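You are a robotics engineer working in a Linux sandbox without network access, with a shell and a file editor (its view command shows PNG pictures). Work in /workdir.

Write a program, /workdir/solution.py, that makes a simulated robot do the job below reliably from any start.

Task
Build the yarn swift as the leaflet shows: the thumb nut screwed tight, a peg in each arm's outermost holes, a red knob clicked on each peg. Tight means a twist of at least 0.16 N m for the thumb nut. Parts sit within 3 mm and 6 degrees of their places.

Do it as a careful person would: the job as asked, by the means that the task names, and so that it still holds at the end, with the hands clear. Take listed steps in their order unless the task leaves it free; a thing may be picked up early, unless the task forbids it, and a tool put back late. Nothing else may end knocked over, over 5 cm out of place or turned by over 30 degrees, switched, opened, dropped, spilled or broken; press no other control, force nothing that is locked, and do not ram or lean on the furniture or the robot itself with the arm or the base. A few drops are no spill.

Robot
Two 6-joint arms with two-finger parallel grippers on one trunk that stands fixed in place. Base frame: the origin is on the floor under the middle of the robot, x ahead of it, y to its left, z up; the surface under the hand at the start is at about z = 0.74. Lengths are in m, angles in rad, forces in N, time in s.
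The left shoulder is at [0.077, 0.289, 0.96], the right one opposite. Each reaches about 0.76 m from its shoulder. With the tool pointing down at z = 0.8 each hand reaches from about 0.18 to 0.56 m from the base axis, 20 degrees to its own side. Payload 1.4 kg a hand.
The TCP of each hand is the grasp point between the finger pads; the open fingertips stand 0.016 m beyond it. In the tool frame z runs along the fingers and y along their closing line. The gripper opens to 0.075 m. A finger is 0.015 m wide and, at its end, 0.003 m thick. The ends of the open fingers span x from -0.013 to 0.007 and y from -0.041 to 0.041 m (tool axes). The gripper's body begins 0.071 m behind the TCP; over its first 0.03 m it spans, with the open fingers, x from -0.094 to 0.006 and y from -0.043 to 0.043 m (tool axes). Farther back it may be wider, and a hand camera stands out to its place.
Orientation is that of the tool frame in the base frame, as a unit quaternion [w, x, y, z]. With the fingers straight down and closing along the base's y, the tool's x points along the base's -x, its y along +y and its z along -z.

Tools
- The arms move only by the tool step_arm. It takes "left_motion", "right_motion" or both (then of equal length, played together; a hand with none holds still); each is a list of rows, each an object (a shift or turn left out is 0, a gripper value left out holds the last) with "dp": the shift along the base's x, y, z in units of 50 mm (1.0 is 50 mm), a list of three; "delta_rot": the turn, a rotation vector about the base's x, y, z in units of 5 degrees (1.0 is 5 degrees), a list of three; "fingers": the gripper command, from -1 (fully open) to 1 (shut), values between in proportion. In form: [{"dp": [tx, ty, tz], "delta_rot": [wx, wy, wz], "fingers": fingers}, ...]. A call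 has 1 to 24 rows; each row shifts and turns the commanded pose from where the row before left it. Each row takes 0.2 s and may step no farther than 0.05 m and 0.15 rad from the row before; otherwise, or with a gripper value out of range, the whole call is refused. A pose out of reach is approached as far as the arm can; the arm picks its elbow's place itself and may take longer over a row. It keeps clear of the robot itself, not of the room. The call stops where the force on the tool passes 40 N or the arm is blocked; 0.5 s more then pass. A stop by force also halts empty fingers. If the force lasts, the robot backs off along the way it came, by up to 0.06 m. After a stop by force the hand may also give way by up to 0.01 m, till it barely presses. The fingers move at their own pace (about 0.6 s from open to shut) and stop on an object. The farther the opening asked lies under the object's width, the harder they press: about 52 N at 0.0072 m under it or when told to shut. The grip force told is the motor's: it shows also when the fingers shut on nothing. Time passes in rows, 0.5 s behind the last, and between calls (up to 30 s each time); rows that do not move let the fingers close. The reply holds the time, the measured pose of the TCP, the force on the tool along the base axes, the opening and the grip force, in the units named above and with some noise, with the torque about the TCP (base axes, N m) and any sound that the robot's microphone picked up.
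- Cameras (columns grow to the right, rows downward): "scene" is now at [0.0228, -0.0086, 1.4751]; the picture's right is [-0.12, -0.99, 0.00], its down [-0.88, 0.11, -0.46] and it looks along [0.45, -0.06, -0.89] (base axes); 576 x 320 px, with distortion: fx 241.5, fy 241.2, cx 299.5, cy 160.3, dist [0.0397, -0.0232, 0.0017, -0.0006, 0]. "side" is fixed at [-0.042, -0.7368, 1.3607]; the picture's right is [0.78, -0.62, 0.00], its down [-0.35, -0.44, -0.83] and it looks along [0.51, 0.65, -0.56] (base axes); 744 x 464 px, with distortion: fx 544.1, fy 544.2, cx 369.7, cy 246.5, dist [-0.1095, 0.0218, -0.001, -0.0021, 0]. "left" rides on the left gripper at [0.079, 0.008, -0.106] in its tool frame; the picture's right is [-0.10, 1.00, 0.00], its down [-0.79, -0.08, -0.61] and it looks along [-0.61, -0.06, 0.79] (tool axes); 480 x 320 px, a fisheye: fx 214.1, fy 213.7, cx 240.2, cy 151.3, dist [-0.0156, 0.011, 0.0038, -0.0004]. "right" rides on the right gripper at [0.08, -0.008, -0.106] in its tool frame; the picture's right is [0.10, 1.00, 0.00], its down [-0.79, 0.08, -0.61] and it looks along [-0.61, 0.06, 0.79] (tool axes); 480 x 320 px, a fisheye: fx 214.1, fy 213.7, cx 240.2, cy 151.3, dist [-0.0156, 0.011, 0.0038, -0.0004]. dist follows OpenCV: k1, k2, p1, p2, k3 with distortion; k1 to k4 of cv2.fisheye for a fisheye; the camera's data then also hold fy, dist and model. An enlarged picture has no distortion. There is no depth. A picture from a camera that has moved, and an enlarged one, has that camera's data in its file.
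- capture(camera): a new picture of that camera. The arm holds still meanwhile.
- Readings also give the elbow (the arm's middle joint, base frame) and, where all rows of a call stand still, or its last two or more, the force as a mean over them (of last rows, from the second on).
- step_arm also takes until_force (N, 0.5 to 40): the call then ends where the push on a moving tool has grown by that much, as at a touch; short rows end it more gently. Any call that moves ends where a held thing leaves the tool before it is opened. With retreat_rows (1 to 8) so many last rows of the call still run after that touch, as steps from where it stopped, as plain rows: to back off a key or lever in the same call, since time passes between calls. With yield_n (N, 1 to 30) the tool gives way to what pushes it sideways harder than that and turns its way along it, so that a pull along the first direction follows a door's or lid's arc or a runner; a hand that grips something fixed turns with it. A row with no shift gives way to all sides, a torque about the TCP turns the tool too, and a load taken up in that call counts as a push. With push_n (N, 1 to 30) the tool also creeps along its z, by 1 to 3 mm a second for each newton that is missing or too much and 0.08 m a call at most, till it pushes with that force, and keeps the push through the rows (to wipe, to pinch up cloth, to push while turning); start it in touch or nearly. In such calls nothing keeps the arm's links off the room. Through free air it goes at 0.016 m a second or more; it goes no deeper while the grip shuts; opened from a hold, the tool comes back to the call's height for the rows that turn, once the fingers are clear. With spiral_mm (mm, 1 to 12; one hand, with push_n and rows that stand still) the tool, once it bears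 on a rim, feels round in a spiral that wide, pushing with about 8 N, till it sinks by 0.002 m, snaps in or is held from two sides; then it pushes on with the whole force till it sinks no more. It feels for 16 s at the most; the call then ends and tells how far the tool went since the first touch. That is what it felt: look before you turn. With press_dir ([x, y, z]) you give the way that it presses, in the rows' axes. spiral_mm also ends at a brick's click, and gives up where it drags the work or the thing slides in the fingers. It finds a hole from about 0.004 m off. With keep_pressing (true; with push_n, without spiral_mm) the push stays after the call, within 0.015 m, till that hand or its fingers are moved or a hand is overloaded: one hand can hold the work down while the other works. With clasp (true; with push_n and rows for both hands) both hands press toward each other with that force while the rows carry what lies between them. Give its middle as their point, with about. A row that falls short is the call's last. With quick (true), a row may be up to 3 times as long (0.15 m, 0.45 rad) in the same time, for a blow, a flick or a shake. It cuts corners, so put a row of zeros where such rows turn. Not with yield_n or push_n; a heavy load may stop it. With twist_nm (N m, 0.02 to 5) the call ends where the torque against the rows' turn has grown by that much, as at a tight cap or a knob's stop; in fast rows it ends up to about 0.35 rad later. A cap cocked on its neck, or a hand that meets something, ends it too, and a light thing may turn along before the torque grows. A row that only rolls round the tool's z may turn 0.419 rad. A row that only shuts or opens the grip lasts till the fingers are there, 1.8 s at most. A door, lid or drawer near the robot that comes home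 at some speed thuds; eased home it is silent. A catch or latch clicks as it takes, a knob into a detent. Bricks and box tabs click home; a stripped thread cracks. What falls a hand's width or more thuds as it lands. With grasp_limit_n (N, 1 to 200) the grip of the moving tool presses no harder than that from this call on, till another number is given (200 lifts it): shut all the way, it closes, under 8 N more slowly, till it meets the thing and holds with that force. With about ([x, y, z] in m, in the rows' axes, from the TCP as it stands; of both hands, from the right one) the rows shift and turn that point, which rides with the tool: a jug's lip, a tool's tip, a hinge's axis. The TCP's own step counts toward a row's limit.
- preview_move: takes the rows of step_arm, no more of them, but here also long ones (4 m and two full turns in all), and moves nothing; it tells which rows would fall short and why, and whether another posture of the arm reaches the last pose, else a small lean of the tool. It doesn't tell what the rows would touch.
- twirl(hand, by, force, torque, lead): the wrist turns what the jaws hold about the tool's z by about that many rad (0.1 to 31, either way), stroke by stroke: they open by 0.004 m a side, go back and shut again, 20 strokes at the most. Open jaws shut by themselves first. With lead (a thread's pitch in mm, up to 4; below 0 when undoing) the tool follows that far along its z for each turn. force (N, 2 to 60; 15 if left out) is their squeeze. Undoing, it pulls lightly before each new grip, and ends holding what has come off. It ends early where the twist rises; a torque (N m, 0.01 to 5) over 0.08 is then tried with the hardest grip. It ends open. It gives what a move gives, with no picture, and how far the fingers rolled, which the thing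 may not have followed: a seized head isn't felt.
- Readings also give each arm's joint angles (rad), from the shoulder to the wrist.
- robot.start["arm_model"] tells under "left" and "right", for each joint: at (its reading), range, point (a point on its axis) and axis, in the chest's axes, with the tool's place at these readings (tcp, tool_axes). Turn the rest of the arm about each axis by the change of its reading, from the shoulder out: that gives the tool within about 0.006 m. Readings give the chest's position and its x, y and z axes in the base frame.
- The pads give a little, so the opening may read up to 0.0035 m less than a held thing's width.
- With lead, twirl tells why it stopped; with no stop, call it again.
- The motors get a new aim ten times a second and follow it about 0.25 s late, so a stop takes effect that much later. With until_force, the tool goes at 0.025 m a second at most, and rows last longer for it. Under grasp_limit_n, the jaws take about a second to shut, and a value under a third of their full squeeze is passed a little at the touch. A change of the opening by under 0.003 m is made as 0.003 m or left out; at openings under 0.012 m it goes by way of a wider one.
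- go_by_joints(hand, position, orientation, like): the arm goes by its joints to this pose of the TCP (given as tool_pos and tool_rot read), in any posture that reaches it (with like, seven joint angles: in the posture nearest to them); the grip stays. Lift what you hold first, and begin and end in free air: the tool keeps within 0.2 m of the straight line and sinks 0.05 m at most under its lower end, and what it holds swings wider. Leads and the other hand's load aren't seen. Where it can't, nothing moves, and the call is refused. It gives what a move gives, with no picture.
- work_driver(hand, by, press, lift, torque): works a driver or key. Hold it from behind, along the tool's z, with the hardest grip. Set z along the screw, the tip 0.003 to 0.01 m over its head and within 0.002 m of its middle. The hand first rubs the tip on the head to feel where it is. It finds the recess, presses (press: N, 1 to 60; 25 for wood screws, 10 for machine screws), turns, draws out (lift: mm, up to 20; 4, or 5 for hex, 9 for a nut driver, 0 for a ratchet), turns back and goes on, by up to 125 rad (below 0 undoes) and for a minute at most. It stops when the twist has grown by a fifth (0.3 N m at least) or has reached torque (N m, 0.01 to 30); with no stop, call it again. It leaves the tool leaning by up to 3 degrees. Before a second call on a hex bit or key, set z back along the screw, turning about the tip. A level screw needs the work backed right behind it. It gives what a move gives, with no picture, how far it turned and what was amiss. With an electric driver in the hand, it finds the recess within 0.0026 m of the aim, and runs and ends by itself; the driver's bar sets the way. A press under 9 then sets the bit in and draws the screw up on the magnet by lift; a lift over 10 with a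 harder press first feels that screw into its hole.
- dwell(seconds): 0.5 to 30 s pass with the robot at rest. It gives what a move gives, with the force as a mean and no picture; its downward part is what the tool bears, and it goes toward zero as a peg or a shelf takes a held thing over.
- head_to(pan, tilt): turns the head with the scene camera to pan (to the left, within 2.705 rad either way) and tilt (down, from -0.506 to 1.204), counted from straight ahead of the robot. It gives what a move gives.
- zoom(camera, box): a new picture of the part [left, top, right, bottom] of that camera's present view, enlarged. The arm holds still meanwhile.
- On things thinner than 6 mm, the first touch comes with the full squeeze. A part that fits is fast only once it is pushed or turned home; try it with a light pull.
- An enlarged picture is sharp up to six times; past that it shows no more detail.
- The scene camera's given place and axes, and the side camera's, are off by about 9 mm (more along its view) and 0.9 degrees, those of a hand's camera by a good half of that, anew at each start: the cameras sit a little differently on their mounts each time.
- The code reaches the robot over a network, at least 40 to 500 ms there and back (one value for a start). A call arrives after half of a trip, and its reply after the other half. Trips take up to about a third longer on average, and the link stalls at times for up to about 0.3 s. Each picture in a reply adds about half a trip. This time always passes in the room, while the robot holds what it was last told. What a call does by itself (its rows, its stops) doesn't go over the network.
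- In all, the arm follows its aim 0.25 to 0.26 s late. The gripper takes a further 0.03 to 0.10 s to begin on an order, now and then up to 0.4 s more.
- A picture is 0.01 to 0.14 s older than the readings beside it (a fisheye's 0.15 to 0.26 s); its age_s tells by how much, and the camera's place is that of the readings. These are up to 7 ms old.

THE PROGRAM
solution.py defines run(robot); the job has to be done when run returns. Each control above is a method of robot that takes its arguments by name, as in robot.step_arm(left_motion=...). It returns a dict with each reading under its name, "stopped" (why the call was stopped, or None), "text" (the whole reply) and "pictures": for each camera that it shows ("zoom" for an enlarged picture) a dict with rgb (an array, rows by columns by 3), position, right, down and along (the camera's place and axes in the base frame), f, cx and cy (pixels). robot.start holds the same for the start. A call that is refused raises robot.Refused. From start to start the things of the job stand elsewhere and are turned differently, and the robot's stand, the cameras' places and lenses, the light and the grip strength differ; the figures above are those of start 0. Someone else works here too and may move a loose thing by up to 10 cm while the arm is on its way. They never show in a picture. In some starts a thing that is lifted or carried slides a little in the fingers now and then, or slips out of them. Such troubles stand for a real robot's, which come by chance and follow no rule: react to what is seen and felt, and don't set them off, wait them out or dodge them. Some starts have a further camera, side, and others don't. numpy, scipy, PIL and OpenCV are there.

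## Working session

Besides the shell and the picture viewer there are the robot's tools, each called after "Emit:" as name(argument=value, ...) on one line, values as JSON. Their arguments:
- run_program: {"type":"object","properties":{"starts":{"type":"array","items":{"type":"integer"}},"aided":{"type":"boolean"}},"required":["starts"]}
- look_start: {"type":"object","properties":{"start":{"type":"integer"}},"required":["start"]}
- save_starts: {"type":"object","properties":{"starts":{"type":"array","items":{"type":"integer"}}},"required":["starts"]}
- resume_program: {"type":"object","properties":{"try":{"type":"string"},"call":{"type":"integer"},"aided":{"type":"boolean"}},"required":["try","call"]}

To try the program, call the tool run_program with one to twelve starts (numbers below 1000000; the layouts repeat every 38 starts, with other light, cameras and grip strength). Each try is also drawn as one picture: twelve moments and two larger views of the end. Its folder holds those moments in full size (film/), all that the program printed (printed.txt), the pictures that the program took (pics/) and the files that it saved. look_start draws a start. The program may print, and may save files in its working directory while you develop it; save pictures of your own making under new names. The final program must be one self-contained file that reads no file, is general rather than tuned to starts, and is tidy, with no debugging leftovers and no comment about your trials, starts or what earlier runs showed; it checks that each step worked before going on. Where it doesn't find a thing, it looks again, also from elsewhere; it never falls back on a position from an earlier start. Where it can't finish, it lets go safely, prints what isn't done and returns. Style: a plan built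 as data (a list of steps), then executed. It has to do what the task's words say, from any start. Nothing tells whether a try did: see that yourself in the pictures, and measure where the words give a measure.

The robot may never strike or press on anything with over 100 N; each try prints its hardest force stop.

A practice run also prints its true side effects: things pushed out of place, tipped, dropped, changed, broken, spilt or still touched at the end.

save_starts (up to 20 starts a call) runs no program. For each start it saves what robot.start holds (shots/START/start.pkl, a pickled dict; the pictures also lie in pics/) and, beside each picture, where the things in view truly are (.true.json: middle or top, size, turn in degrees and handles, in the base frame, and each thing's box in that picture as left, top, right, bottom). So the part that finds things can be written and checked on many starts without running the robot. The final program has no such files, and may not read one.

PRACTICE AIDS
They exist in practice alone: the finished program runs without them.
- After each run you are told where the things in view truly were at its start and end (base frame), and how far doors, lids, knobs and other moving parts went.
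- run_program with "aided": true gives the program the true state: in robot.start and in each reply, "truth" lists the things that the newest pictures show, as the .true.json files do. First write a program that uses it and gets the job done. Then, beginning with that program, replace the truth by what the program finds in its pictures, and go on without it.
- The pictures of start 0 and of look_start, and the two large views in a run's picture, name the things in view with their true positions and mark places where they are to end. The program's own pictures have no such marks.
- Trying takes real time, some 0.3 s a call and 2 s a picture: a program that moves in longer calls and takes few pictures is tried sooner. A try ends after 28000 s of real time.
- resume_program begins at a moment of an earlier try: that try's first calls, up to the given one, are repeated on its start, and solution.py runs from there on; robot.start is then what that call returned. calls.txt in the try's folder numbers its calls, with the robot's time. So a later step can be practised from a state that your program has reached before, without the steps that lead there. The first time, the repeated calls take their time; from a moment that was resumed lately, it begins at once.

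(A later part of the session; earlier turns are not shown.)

```bash
cd /workdir && cat src/g_hands.py
```

```text
# --------------------------------------------------------------------------- choosing grasps

DOWN = np.diag([-1.0, 1.0, -1.0])
PARK = (0.26, 0.37, 1.01)
# where a hand looks from, in the board's frame: x, y to its own side, and its turn inward
VANTAGES = ((-0.1, 0.22, 70), (-0.1, 0.08, 20), (-0.08, 0.33, 0), (-0.02, 0.25, -50))
LOOKOUTS = ((0.33, 0.3, 1.01), (0.36, 0.37, 1.01), (0.3, 0.39, 1.01), (0.43, 0.39, 1.01), (0.35, 0.24, 1.03))
# kind: width between the fingers, height of the fingertips over the part's underside
GRIPS = {**{kind: (0.030, 0.003) for kind in BARS}, "spacer": (0.040, 0.003), "washer": (0.034, 0.0015),
         "nut": (0.027, 0.005), "peg": (0.014, 0.045), "knob": (0.024, 0.0025)}
# mm higher up that the fingers still hold a part
RISES = {"knob": (0, 3, 6), "nut": (0, 4), "spacer": (0, 9, 18), "peg": (0, -22, -11, 14)}
GAPE = 0.016                                              # room round a part between the open fingers
HOVER = pose(-Z * 0.05)                                   # from a grasp back to where the hand looks at it
Plan = namedtuple("Plan", "cost arm part stance at seat put", defaults=[None] * 6)


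def grasp(kind, pitch, along=0.0, rise=0.0):
    """The tool's pose in a part's frame; a pitch above zero leans the wrist back."""
    height = GRIPS[kind][1] + rise + 0.007 * (abs(np.cos(pitch)) + abs(np.sin(pitch)))
    return pose((along, 0, height), turn(-Y * pitch) @ DOWN) @ pose(-PADS)


@functools.cache
def grasps(kind, toppled, rough):
    """Costs of the ways to hold a kind of part, and these ways; rough ones only serve to move it."""
    if kind in BARS and toppled:
        on_side = pose((0, -0.015, 0.009), turn(-X * np.pi / 2))
        ways = [(0.002 * pitch ** 2, on_side @ spin @ grasp(kind, pitch * DEG, along * MM, 0.012))
                for spin in spins(kind) for pitch in range(-8, 33, 8) for along in (25, -25)]
    elif kind in BARS:
        offsets = {"foot": (38, 55, -38), "lower arm": (25, 35, -25, -35, -45)}.get(kind, (28, 38, -38, -48))
        ways = [(0.002 * pitch ** 2 + 0.02 * abs(along) + (along < 0), grasp(kind, pitch * DEG, along * MM))
                for pitch in range(-8, 33, 8) for along in offsets]
    elif rough:
        ways = [(0.3 * rise + 0.2 * abs(along), grasp(kind, pitch * DEG, along * MM, rise * MM))
                for pitch in (range(-126, 127, 6) if toppled else range(-78, 49, 6))
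                for along in (0, 3) for rise in RISES.get(kind, (0,))]
    else:
        ways = [(0.002 * (pitch - 8) ** 2 + 1.5 * (abs(pitch) > 40), grasp(kind, pitch * DEG))
                for pitch in range(-44, 45, 8)]
        ways += [(0.08 * pitch + 0.2 * back, grasp(kind, side * pitch * DEG, -side * back * MM))
                 for pitch in (*range(52, 93, 5), 102, 112, 122) for side in (1, -1) if toppled
                 for back in ((4.5,) if kind == "peg" else (0, 3.5))]
    if toppled == 2 and kind not in BARS:
        ways = [(cost, upended(kind) @ T) for cost, T in ways]
    if kind == "washer":                                  # on its post it can be taken deeper
        ways += [(cost - 1.5, shifted(T, -Z * 0.004)) for cost, T in ways]
    part = Room([Body(kind, pose())])
    ways = [way for way in ways if part.gap(SHAPES["gripper"] + SHAPES["camera"], way[1]) > 0.004]
    return tuple(map(np.array, zip(*ways)))


def width_of(part):
    return extent(part.kind)[1] if part.kind in BARS and part.toppled else GRIPS[part.kind][0]


def spins(kind):
    """The turns about its own z that leave a part looking the same."""
    return [flat(0, 0, 0, yaw) for yaw in np.arange(0, 360, 180 if kind in BARS else 15) * DEG]


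def strain(arm, poses):
    """How awkward each tool pose is for an arm; inf where it is out of reach."""
    costs = np.full(poses.shape[:-2], np.inf)
    likely = (poses[..., 2, 2] < -0.4) & (arm.chain.distance(poses[..., :3, 3]) < 0.75)
    if likely.any():
        q, margin = arm.solve(poses[likely])
        room = np.maximum(np.minimum(q - arm.chain.low, arm.chain.high - q), 0.01)
        cost = 0.1 * q[:, 5] ** 2 + (0.05 / room).sum(1) + 0.3 / room[:, 2] + 4 * np.maximum(0.72 - room[:, 2], 0)
        cost += sum(3 * np.exp(-((q - bad) ** 2).sum(1) / 0.1) for bad in arm.shunned)
        cost[(margin < 0.06) | (room[:, 2] < 0.33)] = np.inf
        read_poses = arm.chain.forward(q)[0]
        for k in np.flatnonzero(np.isfinite(cost) & (read_poses[:, 0, 3] < 0.33)):
            points = apply(read_poses[k], HAND_POINTS)
            spare = (np.linalg.norm(points - np.clip(points, *PLATFORM), axis=1) - PLATFORM_GAP).min()
            cost[k] += 300 * max(0, 0.012 - spare) if spare > 0 else np.inf
        costs[likely] = cost
    return costs


HAND_POINTS = np.vstack([solid.samples[::2] for solid in hand_solids(0.045)])
PLATFORM = np.sort(SHAPES["platform"][0].corners, 0)[[0, -1]]
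PLATFORM_GAP = np.where(HAND_POINTS[:, 0] > 0.05, 0.007, 0.014)       # the camera may come closer


@contextlib.contextmanager
def supposing(body, T):
    before = body.T
    body.place(T)
    try:
        yield
    finally:
        body.place(before)


class Hands(Bench):
    """Getting about without touching anything."""

    def room(self, *but, arm=None):
        """What a hand has to keep off; given an arm, the other hand is part of it."""
        things = [body for body in self.around() if body not in but]
        things += [Body("backdrop", board.T) for board in self.all("board")] + [self.trunk]
        for other in self.arms:
            if arm not in (None, other):
                things.append(Body("gripper", other.T))
                things[-1].solids = hand_solids(other.opening, other.load)
        return Room(things)

    def clutter(self, *but, above=0.003):
        """A function that tells how far points are, seen from above, from what stands on the board."""
        points = np.vstack([solid.samples for solid in self.room(*but).solids])
        tree = cKDTree(points[points[:, 2] > TOP + above, :2])
        return lambda where: tree.query(np.asarray(where)[..., :2])[0]

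    def travel(self, arm, goal, grip=None):
        """Goes to a tool pose by a way that is lifted, and bent, just enough to clear everything."""
        q, margin = arm.solve(goal)
        if margin[0] < 0:
            raise Setback(f"the {arm.hand} hand does not reach that far")
        solids, room = hand_solids(max(arm.opening, grip or 0), arm.load), self.room(arm=arm)
        ends, arm.goal = arm.forward(np.array([arm.q, q[0]]))[0], q[0]
        allowed = np.array([room.gap(solids, T) - 0.002 for T in ends])
        leeway = min(0.015, room.wrist_gap(arm, np.array([arm.q, arm.goal])) - 0.002)

        def better(best, corners):
            """Of two ways, the one that lacks the smaller share of the clearance it should have."""
            path = arm.sweep(*corners, arm.goal, pace=0.015)
            lack = max(0.0, (leeway - room.wrist_gap(arm, path)) / 0.02)
            for T in arm.forward(path)[0]:
                away = np.linalg.norm(ends[:, :3, 3] - T[:3, 3], axis=1)
                need = min(0.018, *(allowed + 0.2 * np.maximum(away - 0.03, 0)))
                lack = max(lack, (need - room.gap(solids, T, need)) / (max(need, 0) + 0.004))
                if lack >= best[0]:
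                    return best
            return lack, corners

        heights, best, chance = ends[:, 2, 3], (np.inf,), np.random.default_rng(len(arm.shunned))
        ladders = [arm.rungs(end, int((heights.max() + 0.22 - z) / 0.02)) for end, z in zip((arm.q, arm.goal), heights)]
        for level in np.arange(heights.min(), heights.max() + 0.2, 0.02):
            if best[0] > 0:
                best = better(best, [rungs[max(0, round((level - z) / 0.02))] for rungs, z in zip(ladders, heights)])
        best = best[0], np.linspace(*best[1], 3)
        for _ in range(300):
            if best[0] > 0.15:
                bend = chance.normal(0, chance.choice([0.04, 0.12]), (3, 6)) * (chance.random((3, 1)) < 0.5)
                best = better(best, np.clip(best[1] + bend, arm.chain.low + 0.04, arm.chain.high - 0.04))
        if best[0] > 0.6:
            raise Setback(f"the {arm.hand} hand finds no clear way")
        closing = grip is not None and grip < arm.opening - 0.002
        arm.lag = (arm.lag + LAG) / 2                     # friction differs from place to place
        reply = arm.follow(arm.sweep(*best[1], arm.goal), None if closing else grip)
        if reply["stopped"] or np.linalg.norm(arm.T[:3, 3] - goal[:3, 3]) > 0.025:
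            raise Setback(f"the {arm.hand} hand did not arrive")
        if closing:
            arm.grip(grip)

    def park(self, but=None):
        """Takes the hands out of the way."""
        for arm in self.arms:
            place = np.array((0.36, 0.3, 1.0) if arm.load and arm.load.kind in BARS else PARK) * [1, arm.side, 1]
            if arm is not but and np.linalg.norm(arm.T[:3, 3] - place) > 0.04:
                self.travel(arm, pose(place, turn(Z * arm.chain.bearing(place)) @ DOWN))

    @staticmethod
    def in_sight(arm, T, point):
        """Whether a point, with room around it, shows past the open fingers of a hand at T."""
        P = apply(inv(T @ arm.mount), point + 0.035 * np.vstack([np.zeros(3), np.eye(3), -np.eye(3)]))
        return (arm.lens.shows(arm.lens.project(P), 25).all()
                and np.isinf(cast([(gripper(OPEN), inv(arm.mount))], unit(P))[0]).all())

    def watcher(self, arm, point):
        """Aims the other hand's camera at a point from the side; gives that hand, if it can."""
        other = self.arms[arm is self.arms[0]]
        ways = np.array([pose(place, turn(Z * (np.arctan2(*(point - place)[1::-1]) + other.side * aside))
                              @ turn(-Y * pitch * DEG) @ DOWN)
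                         for place in np.array(LOOKOUTS) * [1, other.side, 1]
                         for aside in (0, 0.35, 0.7) for pitch in (20, 35, 50)])
        ways = ways[[self.in_sight(other, T, point) for T in ways]]
        eyes = (ways @ other.mount)[:, :3, 3]
        alike = unit(eyes - point) @ unit((arm.T @ arm.mount)[:3, 3] - point)
        costs = strain(other, ways) + 5 * np.abs(np.linalg.norm(eyes - point, axis=1) - 0.45) + 3 * alike ** 4
        room, hand = self.room(arm=other), Body("gripper", pose())
        hand.solids = hand_solids(arm.opening)
        for k in np.argsort(costs)[:np.isfinite(costs).sum() * (other.load is None)]:
            hidden = cast([(hand, shifted(arm.T, -eyes[k] - Z * 0.02))], unit(point - eyes[k])[None])[0][0]
            if (hidden > np.linalg.norm(point - eyes[k]) - 0.02 and room.gap(hand_solids(OPEN), ways[k], 0.06) > 0.05
                    and room.wrist_gap(other, other.solve(ways[k])[0]) > 0.02):
                self.travel(other, ways[k], OPEN)
                self.look(other)
                return other
        return None

    def view_from(self, arm, x, y, inward):
        """Takes an empty hand high over the board and gives what its camera shows."""
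        place = apply(self.one("board").T, (x, arm.side * y, 0.18))
        place[0] = max(place[0], 0.3)
        ways = np.array([pose(place, turn(-Z * arm.side * inward * DEG) @ turn(-Y * pitch * DEG) @ DOWN)
                         for pitch in (0, 10, 20, 30)])
        self.park(but=arm)
        self.travel(arm, ways[np.isfinite(strain(arm, ways)).argmax()], OPEN)
        if arm.calibrated:
            return self.look(arm, place * [1, 1, 0] + Z * TOP, self.swift())
        sight, arm.calibrated = self.calibrate(arm), True
        return sight

    def take_stock(self):
        """Takes the hands away, follows a swift that has moved and forgets parts that are gone."""
        self.park()
        sight = self.overview()
        self.adjust(sight, self.around(), self.swift() + self.built("peg"), 0.11)
        for part in self.bodies[1:]:
            if (part.kind in ("peg", "knob") or not part.base and not part.riders) and part in self.bodies:
                if Search(sight, self.around()).gain(part)[1] < -0.03 and part.support < 0.3:
                    self.forget(part)

    def glean(self, sight, arm):
        """Adds the missing parts that a sight shows: in their seats, if they are due, or loose."""
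        astray = self.unfound is not None
        due = [kind for kind in FITS if len(self.built(kind)) < KIT.count(kind)][:1] + ["knob"]
        for kind in due if astray and self.all("foot") else ():
            for base, seat in self.seats(kind):
                if kind in self.missing():
                    part = Search(sight, self.around(arm)).trial(kind, base.T @ seat)
                    if (part.support > 0.65 and part.seen > 10 and part.total > 15
                            and np.linalg.norm(part.p - (base.T @ seat)[:3, 3]) < 0.005):
                        part.mount(base, spun_like(seat, inv(base.T) @ part.T) if kind == "lower arm" else seat)
                        self.bodies.append(part)
        self.bodies += Search(sight, self.around(arm), self.phantoms, astray).find(self.missing())
        return sight, arm

    def survey(self):
        """Looks for all parts whose place is not known, from more and more viewpoints."""
        self.park()
        sights = [self.glean(self.overview(), None)]
        for vantage, arm in itertools.product(VANTAGES, self.arms):
            if arm.load is None and (self.missing() or not arm.calibrated):
                with contextlib.suppress(Setback):
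                    sights.append(self.glean(self.view_from(arm, *vantage), arm))
        for (phantoms, sure), (sight, arm) in itertools.product(((self.phantoms, 0.3), ((), 0.5)), sights):
            self.bodies += Search(sight, self.around(arm), phantoms, bool(self.unfound is not None)).find(self.missing(), sure)
        self.unfound = len(self.missing())

    @staticmethod
    def first_clear(arm, poses, starts, costs, opening, room):
        """The cheapest of some tool poses that the hand can come to from its start."""
        solids = hand_solids(opening)
        for k in np.argsort(costs)[:np.isfinite(costs).sum()]:
            way = (starts[k] - poses[k])[:3, 3]
            if (all(room.gap(solids, shifted(poses[k], way * t), 0.002) > 0.0012 for t in (0, 0.25, 0.6, 1))
                    and room.wrist_gap(arm, arm.solve([poses[k], starts[k]])[0]) > 0.015):
                return costs[k], k
        return np.inf, 0

    def best_put(self, arm, puts, costs, opening, entry, room):
        """The easiest of some tool poses to come down to from the height entry."""
        starts = nudged(puts, np.r_[Z * (entry + 0.02), 0, 0, 0])
        return self.first_clear(arm, puts, starts, costs + strain(arm, np.array([puts, starts])).sum(0), opening, room)

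    @staticmethod
    def places(kind, seats, leans):
        """All poses that put a part on one of the seats: their costs, seats' numbers and poses.

        A part that is laid down had best have its top toward the robot.
        """
        corners, found = np.vstack([solid.corners for solid in SHAPES[kind]]), []
        for lean in leans:
            R, laid = turn((X if kind in BARS else Y) * lean * DEG), max(abs(lean), leans[0]) > 45
            leaning = pose((*(-R[:2, 2] * extent(kind)[1] / 2), -(corners @ R[2]).min()), R)
            for (k, (cost, T)), spin in itertools.product(enumerate(seats), spins(kind)):
                put = T @ spin @ leaning
                found.append((cost + 0.003 * (abs(lean) - leans[0]) ** 2 + 3 * laid * (1 + put[0, 2]), k, put))
        return map(np.array, zip(*found))

    @staticmethod
    def stances(part):
        """All poses that a part may be taken to have, and the hand's extra roll: with costs."""
        if part.kind in BARS:
            return [(0.01 * roll ** 2, part.T @ spin,
                     pose(Z * 0.02 * abs(np.sin(roll * DEG)), turn(X * roll * DEG)))
                    for spin in spins(part.kind) for roll in (0, 5, -5, 10, -10, 14, -14, 18, -18)
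                    if not (roll and part.toppled)]
        ends, middle = [part.T], Z * extent(part.kind)[1] / 2
        if part.kind == "spacer" and part.toppled:
            ends.append(part.T @ upended(part.kind))
        stances = [(0, T @ spin, pose()) for T in ends for spin in spins(part.kind)]
        if part.askew and not part.toppled:               # the closing fingers right it
            stances += [(8 * abs(roll), T, turned(pose(), X * roll, middle)) for _, T, _ in stances
                        for roll in -np.arcsin(T[2, 1]) * np.array([0.5, 1]) if abs(roll) > 5 * DEG]
        return stances

    def choose(self, part, seats, entry, leans=(0,), rough=False):
        """The easiest way to take a part and put it on one of the seats, (cost, pose) pairs,
        coming down from the height entry."""
        best, room, width = Plan(np.inf), self.room(part), width_of(part)
        above = Room(self.bodies[:1] + [body for body in self.swift()[1:] if body is not part])
        if not seats or above.gap(part.solids, shifted(part.T, Z * (0.066 - extent(part.kind)[1] / 2))) < 0.006:
            return best
        grasp_costs, ways = grasps(part.kind, part.toppled, rough)
        place_costs, numbers, places = self.places(part.kind, seats, leans)
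        stance_costs, stances, rolls = map(np.array, zip(*self.stances(part)))
        picks = (stances @ rolls)[None] @ ways[:, None]
        for arm in self.arms:
            pick_costs = grasp_costs[:, None] + stance_costs + strain(arm, np.array([picks, picks @ HOVER])).sum(0)
            pick_costs[room.hides(part.middle, (picks @ HOVER @ arm.mount)[..., :3, 3])] = np.inf
            for g in np.argsort(pick_costs.min(1)):
                if pick_costs[g].min() + place_costs.min() + 0.7 >= best.cost:
                    break
                put_cost, k = self.best_put(arm, places @ ways[g], place_costs, width + 0.012, entry, room)
                if put_cost + pick_costs[g].min() < best.cost:
                    pick_cost, j = self.first_clear(arm, picks[g], picks[g] @ HOVER, pick_costs[g], width + GAPE, room)
                    if put_cost + pick_cost < best.cost:
                        best = Plan(put_cost + pick_cost, arm, part, stances[j], picks[g, j], numbers[k], places[k])
        return best

    def choose_put(self, arm, seats, entry, leans=(0,)):
        """The easiest pose on one of the seats for the part that a hand holds."""
        costs, numbers, places = self.places(arm.load.kind, seats, leans)
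        cost, k = self.best_put(arm, places @ inv(arm.load.T), costs, arm.opening + 0.012, entry, self.room())
        return Plan(cost, arm, arm.load, seat=numbers[k], put=places[k])

    def free_spots(self, part, near):
        """A few places on the board where a part is in nobody's way and easy to take."""
        clutter, board = self.clutter(part), self.one("board").T
        radius = extent(part.kind)[0] + 0.035 * (part.kind == "peg")
        hubs = [foot.p for foot in self.all("foot") if foot is not part]
        length = max(0, np.ptp(np.vstack([solid.corners for solid in part.solids])[:, 0]) / 2 - radius)
        line = np.linspace(-length, length, 13)[:, None] * X
        spots = []
        for x, y, yaw in itertools.product(np.arange(-0.11, 0.15, 0.04), np.arange(-0.36, 0.37, 0.04),
                                           np.arange(0, 180, 15 if part.kind in BARS else 180) * DEG):
            T = board @ flat(x, y, 0, yaw)
            points, local = apply(T, line), apply(flat(x, y, 0, yaw), line)[:, :2] / MM
            gap = clutter(points).min() - radius
            if gap > 0.014 and T[0, 3] > 0.25 and ((local > MAT[:, 0]) & (local < MAT[:, 1])).all():
                reach = min(arm.chain.distance(T[:3, 3]) for arm in self.arms)
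                spots.append((3 * np.linalg.norm(T[:3, 3] - near) + 15 * abs(reach - 0.33)
                              + 100 * max(0, 0.035 - gap)
                              + sum(40 * max(0, 0.23 - np.linalg.norm(T[:3, 3] - hub)) for hub in hubs), T))
        return sorted(spots, key=lambda spot: spot[0])[:12 if part.kind in BARS else 3]
```

```bash
cd /workdir && cat src/h_skills.py
```

```text
# --------------------------------------------------------------------------- handling the parts

# degrees by which a part may lean when it is set down, the best first; at 90 it is laid down
LEANS = {**dict.fromkeys(KIT, (0, 12, -12, 22, -22, 32, -32, 90, -90)), **dict.fromkeys(BARS, (0, 34, 42)),
         "foot": (0,), "knob": (0, 12, -12, 22, -22, 32, -32, 40, -40, 90, -90),
         "peg": (90, 75, 60, 45, 30, -30, -45, -60, -75, -90)}
ASKEW = {"spacer": 1.2, "washer": 3, "nut": 2, "peg": 2, "knob": 2.5}     # degrees it may lean going on
NUT_HOME, THREAD = 0.077, 0.00125
SNUG, TIGHT, FIRM = 0.13, 0.19, 0.27                      # N m on the nut, beyond the wrist's friction
ROCK = 6 * DEG                                            # how far the arms give way to a push


class Fitter(Hands):
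    """Taking, setting down, turning and fitting."""

    def __init__(self, robot):
        super().__init__(robot)
        self.wound, self.idle = 0.0, []                   # the nut's turns, and the twists that they took

    def approach(self, plan):
        self.park(but=plan.arm)
        self.travel(plan.arm, plan.at @ HOVER, width_of(plan.part) + GAPE)
        self.inspect(plan.arm, plan.part)

    def take(self, plan):
        """Picks a part up; gives False, with the hand over it, if it lies otherwise than planned."""
        arm, part, width = plan.arm, plan.part, width_of(plan.part)
        part.T, offset = plan.stance, inv(plan.stance) @ plan.at
        before = part.middle
        self.approach(plan)
        change = np.r_[part.middle - before, rotvec((inv(plan.stance) @ part.T)[:3, :3])]
        if np.linalg.norm(change[:3]) > 0.008 or np.linalg.norm(change[3:]) > (15 if part.rolls else 6) * DEG:
            return False
        at = part.T @ offset
        arm.move(shifted(at, Z * 0.002), pace=0.015)
        if arm.trim(at, PADS, np.diag([2 * MM, 2 * MM, 1.5 * MM] + [1.5 * DEG] * 3), 5) > 3:
            raise Setback(f"the {arm.hand} hand does not get round the {part.kind}")
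        arm.grip(0)
        if not -0.0055 < arm.opening - width < 0.002:
            raise Setback(f"the fingers have not closed on the {part.kind}")
        if part.kind not in BARS:                         # once lifted, its distance is hard to tell
            self.look(arm, free=[part])
        T = inv(arm.T) @ part.T
        axis = T[:3, 1 if part.kind in BARS and not part.toppled else 2]
        T = turned(T, swing(axis, Y * axis if part.kind in BARS else axis - Y * axis), PADS)
        self.forget(part)
        part.T = part.home = shifted(T, -Y * apply(T, Z * 0.009)[1])
        part.carried, part.solids, part.tries = True, part.solids + SHADED.get(part.kind, []), 0
        arm.load, arm.held, arm.heard = part, arm.opening, ""
        arm.move(shifted(arm.T, 0.035 * (Z if part.kind in (*BARS, *FIXTURES) else -arm.T[:3, 2])), pace=0.012)
        return True

    def let_go(self, arm, rise):
        part, arm.load = arm.load, None
        part = Body(part.kind, arm.T @ part.T)
        self.bodies.append(part)
        arm.grip(arm.opening + 0.013)
        arm.move(shifted(arm.T, rise * (Z if abs(arm.T[2, 1]) < 0.4 else -arm.T[:3, 2])), pace=0.02)
        return part

    def set_down(self, arm, seats):
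        """Stands the part in a hand on one of some places on the board."""
        part = arm.load
        plan = self.choose_put(arm, seats, 0.01, LEANS[part.kind]) if seats else Plan(np.inf)
        if plan.cost == np.inf:
            raise Setback(f"there is no place to set the {part.kind} down")
        self.travel(arm, shifted(plan.put, Z * 0.03) @ inv(part.T))
        self.look(arm, apply(arm.T, part.middle), [part])
        arm.move(shifted(plan.put, -Z * 0.003) @ inv(part.T), pace=0.01, free=False)
        part = self.let_go(arm, 0.05)
        tilt = 90 if part.kind == "peg" else 90 * part.toppled
        part.T = Room(self.bodies[:1]).let_down(posed(part.kind, part.middle, course(part), tilt)).T
        self.inspect(arm, part)

    def lay_down(self, arm):
        """Lowers the part in a hand straight down till it rests on something, and lets go."""
        lowest = min(apply(arm.T @ arm.load.T, solid.corners)[:, 2].min() for solid in arm.load.solids)
        arm.move(shifted(arm.T, Z * (TOP - lowest)), pace=0.01, free=False, until_force=10)
        self.forget(self.let_go(arm, 0.05))

    def put_aside(self, arm):
        self.set_down(arm, self.free_spots(arm.load, arm.T[:3, 3]))

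    def relocate(self, part):
        """Moves a part that is awkward to take to a free spot."""
        spots = self.free_spots(part, part.p)
        plan = self.choose_move(part, spots)
        if plan.cost < np.inf:
            if self.take(plan):
                self.set_down(plan.arm, spots)
            return
        for rotor, angle in itertools.product(self.built("lower arm"), (45, 22, -22, 90)):
            with supposing(rotor, rotor.T @ flat(0, 0, 0, angle * DEG)):
                plan = self.choose_move(part, spots)
            if plan.cost < np.inf:
                self.turn_arms(angle * DEG)
                return self.relocate(part)
        with supposing(part, flat(*part.middle[:2], TOP + 0.02, yaw_of(part.T))):
            plan = self.choose_move(part, spots)          # perhaps it lies otherwise than it seems
        part.tries += 1
        if plan.cost == np.inf or part.tries > 1:
            self.distrust(part)
            raise Setback(f"no hand can take the {part.kind}")
        self.approach(plan)

    def choose_move(self, part, spots):
        plan = self.choose(part, spots, 0.01, LEANS[part.kind])
        if plan.cost > 10 and part.kind in RISES:
            return min(plan, self.choose(part, spots, 0.01, LEANS[part.kind], True), key=lambda p: p.cost)
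        return plan

    def pushes(self, angle):
        """Ways to turn the arms with the side of the shut fingers: costs, hands and tool poses."""
        rotor, sign = self.one("lower arm"), np.sign(angle)
        corners = np.vstack([solid.samples for solid in gripper(0).solids])
        spokes = yaw_of(rotor.T) + np.arange(0, 4, 1 if self.built("upper arm") else 2) * np.pi / 2
        for arm in self.arms:
            ways, costs = [], []
            for skew, pitch in itertools.product(range(-90, 91, 30), (0, 12, 24)):
                R = turn(Z * (arm.chain.bearing(rotor.p) + skew * DEG)) @ turn(-Y * pitch * DEG) @ DOWN
                points = corners @ R.T
                tips = points[points[:, 2] < points[:, 2].min() + 0.016]
                for spoke, radius in itertools.product(spokes, (0.075, 0.11)):
                    ways.append([])
                    costs.append(0.002 * pitch ** 2 + 0.5 * (radius < 0.1))
                    for step in np.r_[-sign * 0.014 / radius, np.linspace(0, angle, 5)]:
                        out = heading(spoke + step)
                        ahead = sign * np.cross(Z, out)
                        ways[-1].append(pose(rotor.p + radius * out - (0.015 + (tips @ ahead).max()) * ahead
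                                             + Z * (0.002 - tips[:, 2].min()), R))
            ways = np.array(ways)
            lifted = nudged(ways[:, [0, -1]], np.r_[Z * 0.04, 0, 0, 0])
            costs = costs + 3 * strain(arm, np.concatenate([ways, lifted], 1)).mean(1)
            yield from ((cost, arm, way) for cost, way in zip(costs, ways) if cost < np.inf)

    def push_arms(self, angle):
        """Turns the arms in one push; gives False if no hand can."""
        rotor, rooms, solids = self.one("lower arm"), [], hand_solids(0)
        for step in np.r_[0, np.linspace(0, angle, 5)]:
            with supposing(rotor, rotor.T @ flat(0, 0, 0, step)):
                rooms.append(self.room(*self.swift()[1:]))
        for _, arm, way in sorted(self.pushes(angle), key=lambda push: push[0]):
            if arm.load is None and all(room.gap(solids, shifted(T, Z * rise), 0.012) > 0.01
                                        for room, T in zip(rooms, way) for rise in (0, 0.04)):
                break
        else:
            return False
        self.park(but=arm)
        self.travel(arm, shifted(way[0], Z * 0.04), 0)
        before = flat(*rotor.p, yaw_of(rotor.T))
        self.look(arm, free=self.swift())
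        if abs(wrap(yaw_of(rotor.T) - yaw_of(before))) < 4 * DEG:
            way = nudged(way, np.r_[rotor.p - before[:3, 3], 0, 0, 0])
            arm.move(way[0], pace=0.015)
            arm.follow(np.vstack([arm.line(*way[1:], pace=0.008)]), free=False)
            arm.move(shifted(arm.T, unit(way[-2, :3, 3] - way[-1, :3, 3]) * 0.003 + Z * 0.04), pace=0.02)
            rotor.place(flat(*rotor.p, yaw_of(before) + angle))
            self.look(arm, free=self.swift())
        return True

    def turn_arms(self, angle, within=7 * DEG):
        """Turns the arms about the bolt by an angle."""
        rotor, foot = self.one("lower arm"), self.one("foot")
        left, most = angle, 100 * DEG
        goal = yaw_of(rotor.T) - yaw_of(foot.T) + angle
        for _ in range(10):
            if abs(left) < within:
                return
            if not self.push_arms(left / np.ceil(abs(left) / most)):
                most /= 2
            left = wrap(goal - yaw_of(rotor.T) + yaw_of(foot.T))
        raise Setback("the arms do not turn as they should")

    def line_up(self, arm, base, seat, entry, other, farther):
        """Brings the part in a hand over its seat, so that the shoulder alone lowers it in.

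        Unless the other hand sees better, the part is taken to be so much farther off than it looks.
        """
        part, free = arm.load, [arm.load] + list(dict.fromkeys(self.swift() + base.chain))
        part.slack, supports = 1.0, []
        for attempt in range(5):
            self.look(arm, apply(base.T @ seat, Z * entry), free,
                      wide=attempt == 0 or part.kind in BARS)
            if base.support < 0.2 and base.seen > 30:
                raise Setback(f"the {base.kind} is not where it was")
            supports.append(part.support)
            if other:
                self.cross_look(arm, other, base)
            held = shifted(part.T, farther * part.slack * unit(part.p - arm.mount[:3, 3]))
            (q,), (margin,) = arm.solve(shifted(base.T @ seat, Z * entry) @ inv(held), arm.q)
            if margin < 0 or np.linalg.norm(rotvec((inv(arm.T) @ arm.forward(q)[0][0])[:3, :3])) > 15 * DEG:
                raise Setback(f"the {part.kind} has turned in the fingers, or its place has")
            motion = arm.forward(q)[1][0][:, 1]
            motion, rate = motion / motion[2], np.eye(6)[1] / motion[2]
            askew, spin = ASKEW.get(part.kind, 1.5) * DEG, (1.5 if part.kind in LAPPED else 8) * DEG
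            slack = np.diag([0.6 * MM, 0.6 * MM, 0, askew, askew, spin])
            slack[2], before = 0.002 * motion, arm.q
            left = arm.trim(arm.forward(q + 0.0055 * rate)[0][0], part.p, slack)
            if attempt and left < 1.6 and np.abs(arm.q - before).max() < 0.012 or attempt > 1 and left > 3:
                break
        if part.kind == "knob" and max(supports) < 0.5:
            part.tries = np.inf
            raise Setback("the knob lies the wrong way in the fingers")
        if left > 2:
            raise Setback(f"the {part.kind} cannot be lined up from here")
        return rate

    def insert(self, arm, base, seat):
        """Fits the part in a hand to its seat and lets go of it."""
        part, entry = arm.load, FITS[arm.load.kind][2]
        plan = self.choose_put(arm, [(0, base.T @ seat)], entry)
        part.tries += 1
        if plan.cost == np.inf:
            raise Setback(f"the {arm.hand} hand does not reach the {part.kind}'s place")
        seat = inv(base.T) @ plan.put

        def tool(height):
            return shifted(base.T @ seat, Z * height) @ inv(part.T)

        def height():
            return (arm.T @ part.T - base.T @ seat)[2, 3]

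        finish = {"peg": self.press_peg, "knob": self.press_knob}.get(part.kind, self.slide_down)
        self.park(but=arm)
        self.travel(arm, tool(entry + 0.02))
        other = self.watcher(arm, plan.put[:3, 3] + Z * entry)
        for farther in (0, -0.002, 0.002, -0.004):
            rate = self.line_up(arm, base, seat, entry, other, farther)
            path = [arm.q - rate * (height() - entry + 0.007) * t for t in (1 / 3, 2 / 3, 1)]
            arm.follow(path, free=False)
            if height() > entry - 0.003:
                arm.follow(path[-1:], free=False, push=4)
            if finish(arm, tool, height):
                break
            print(f"the {part.kind} did not go in; once more")
            arm.move(tool(max(height(), 0) + 0.005), tool(entry + 0.012), pace=0.012, free=False)
        else:
            raise Setback(f"the {part.kind} does not go in")
        part = self.let_go(arm, {"peg": 0.06, "knob": 0.045}.get(part.kind, max(entry + 0.012, 0.03)))
        part.mount(base, spun_like(seat, inv(base.T) @ part.T) if part.kind == "lower arm" else seat)
        free = dict.fromkeys(self.swift() + [body for body in part.chain if body.kind in PLAY])
        self.look(arm, part.middle, list(free), wide=True)
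        if part.support < 0.2 and part.seen > 10:
            self.forget(part)
            raise Setback(f"the {part.kind} is not seen in its place")

    def slide_down(self, arm, tool, height):
        """Lowers a part that has met the bolt's end down the bolt."""
        part, entry = arm.load, FITS[arm.load.kind][2]
        if height() > entry - 0.002:
            return False
        for level in (0.014, -0.004) if part.kind in LAPPED else (-0.004,):
            for aim in np.linspace(height(), level, int(abs(height() - level) / 0.02) + 2)[1:]:
                arm.move(tool(aim), pace=0.008, free=False)
                if height() > max(aim, 0) + 0.011:
                    return False
            if level > 0:
                self.look(arm, apply(arm.T, part.p), [part] + self.swift())
                arm.trim(tool(level), part.p, np.diag([2 * MM, 2 * MM, 3 * MM, 2 * DEG, 2 * DEG, 0.8 * DEG]), 4)
        tips = apply(inv(part.T), np.vstack([solid.corners for solid in FINGERS[1]]))[:, 2].min()
        if height() + min(tips, 0) > 0.002:
            arm.move(tool(-0.004), free=False, push=5)
            arm.relax()
        return height() + min(tips, 0) < 0.0045

    def rocked(self, T, tilt, less=0.0):
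        """A tool pose at an arm's end, when the arms have given way by a tilt; it may lean less."""
        hub = self.one("lower arm").p
        axis = np.cross(Z, unit((T[:3, 3] - hub) * [1, 1, 0]))
        return turned(turned(T, -axis * less, apply(T, PADS)), axis * tilt, hub)

    def press_peg(self, arm, tool, height):
        """Pushes a peg home; one that has missed its hole stands too high at the arms' stop."""
        path = arm.line(tool(0.002), self.rocked(tool(0), ROCK), pace=0.006)
        arm.follow(path, free=False)
        if height() > -0.013:
            arm.follow(path[-1:], free=False, push=4)
        if height() > -0.0115:
            return False
        arm.press(-7 * Z)
        arm.move(self.rocked(tool(0), DEG), pace=0.008, free=False)
        return True

    def press_knob(self, arm, tool, height):
        """Presses a knob on, harder and harder, till it is heard to snap. The push goes inward,
        lest the swift tip; that leans the peg in its hole, and the knob has to lean with it."""
        def snapped():
            return "snap" in arm.heard or "click" in arm.heard

        way = self.rocked(pose(arm.T[:3, 3]), 2 * ROCK)[:3, :3] @ -Z
        for less in (2 * DEG, 4.5 * DEG):
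            arm.move(self.rocked(tool(0), ROCK, less), pace=0.006, free=False)
            for force in (8, 12, 15, 18, 21, 24):
                before = arm.T
                arm.press(force * way)
                skids = height() < -0.035 or force > 12 and np.linalg.norm((arm.T - before)[:2, 3]) > 0.004
                if skids or snapped():
                    break
            arm.relax()
            if skids or snapped():
                break
        if snapped():
            arm.move(self.rocked(tool(0), DEG), pace=0.008, free=False)
        return snapped()

    def stroke(self, nut):
        """The hand, grasp and yaws of the longest clockwise turn that can be given the nut."""
        best = (-np.inf,)
        for arm, pitch in itertools.product(self.arms, range(0, 25, 6)):
            yaws, way = arm.chain.bearing(nut.p) + np.arange(135, -136, -7.5) * DEG, grasp("nut", pitch * DEG)
            poses = np.array([[flat(*nut.p[:2], TOP + z, yaw) @ way for z in (NUT_HOME, 0.105)] for yaw in yaws])
            runs = itertools.groupby(zip(np.isfinite(strain(arm, poses)).all(1), yaws), key=lambda r: r[0])
            for run in ([yaw for _, yaw in group] for ok, group in runs if ok):
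                best = max(best, (len(run) - 0.4 * pitch, arm, way, np.array(run)), key=lambda b: b[0])
        if len(best) == 1 or len(best[3]) < 6:
            raise Setback("no hand can turn the nut")
        return best[1:]

    def wind(self, arm, path):
        """One stroke on the gripped nut. Once it is snug, it is pressed hard, so that the feet
        hold on the board, and turned on. Gives the steps made and the twist then reached."""
        done, twists = 0, []
        while done < len(path) - 1 and len(twists) < 5 and max(twists, default=0) < FIRM:
            steps = 2 if twists else 4 if self.wound > 4.4 or not self.idle else 16
            arm.follow(path[done + 1:done + 1 + steps], free=False, push=17 if twists else 9)
            done = min(done + steps, len(path) - 1)
            twist = arm.twist - np.median(self.idle or [min(arm.twist, 0.25)])
            if twists or twist > SNUG:
                twists.append(twist)
            else:
                self.idle.append(arm.twist)
            if twists and self.wound < 3.5:
                raise Setback("the nut binds before it is down")
        return done, max(twists[1:] + [twist for twist in twists if twist > FIRM], default=0)

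    def screw(self, nut):
        """Screws the nut down, stroke by stroke, till it is tight."""
        foot, free = nut.base, self.swift() + [nut]
        arm, way, yaws = self.stroke(nut)

        def tool(yaw, rise=0.002):
            return flat(*(nut.p + Z * rise), yaw) @ way

        self.park(but=arm)
        self.travel(arm, tool(yaws[0], 0.025), 0.055)
        self.look(arm, nut.middle, free, wide=True)
        arm.move(tool(yaws[0]), pace=0.012)
        self.look(arm, nut.middle, free)
        for _ in range(int(10 * 2 * np.pi / np.ptp(yaws))):
            arm.trim(tool(yaws[0]), PADS, np.diag([1.5 * MM] * 3 + [1.5 * DEG] * 2 + [8 * DEG]), 3)
            arm.grip(0)
            if abs(arm.opening - GRIPS["nut"][0]) > 0.003:
                raise Setback("the fingers have not closed on the nut")
            done, twist = self.wind(arm, arm.solve([tool(yaw) for yaw in yaws])[0])
            arm.relax()
            arm.grip(0.055)
            turns = (yaws[0] - yaws[done]) / (2 * np.pi)
            self.wound += turns
            nut.mount(foot, flat(0, 0, max(NUT_HOME, nut.seat[2, 3] - THREAD * turns)))
            arm.follow(arm.solve([tool(yaw, 0.004) for yaw in yaws[done::-1]])[0])
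            self.look(arm, nut.middle, free, wide=self.wound > 4.4)
            if twist > TIGHT and nut.seat[2, 3] < NUT_HOME + 0.004:
                arm.move(tool(yaws[0], 0.025), pace=0.015)
                return
        raise Setback("the nut does not come tight")
```

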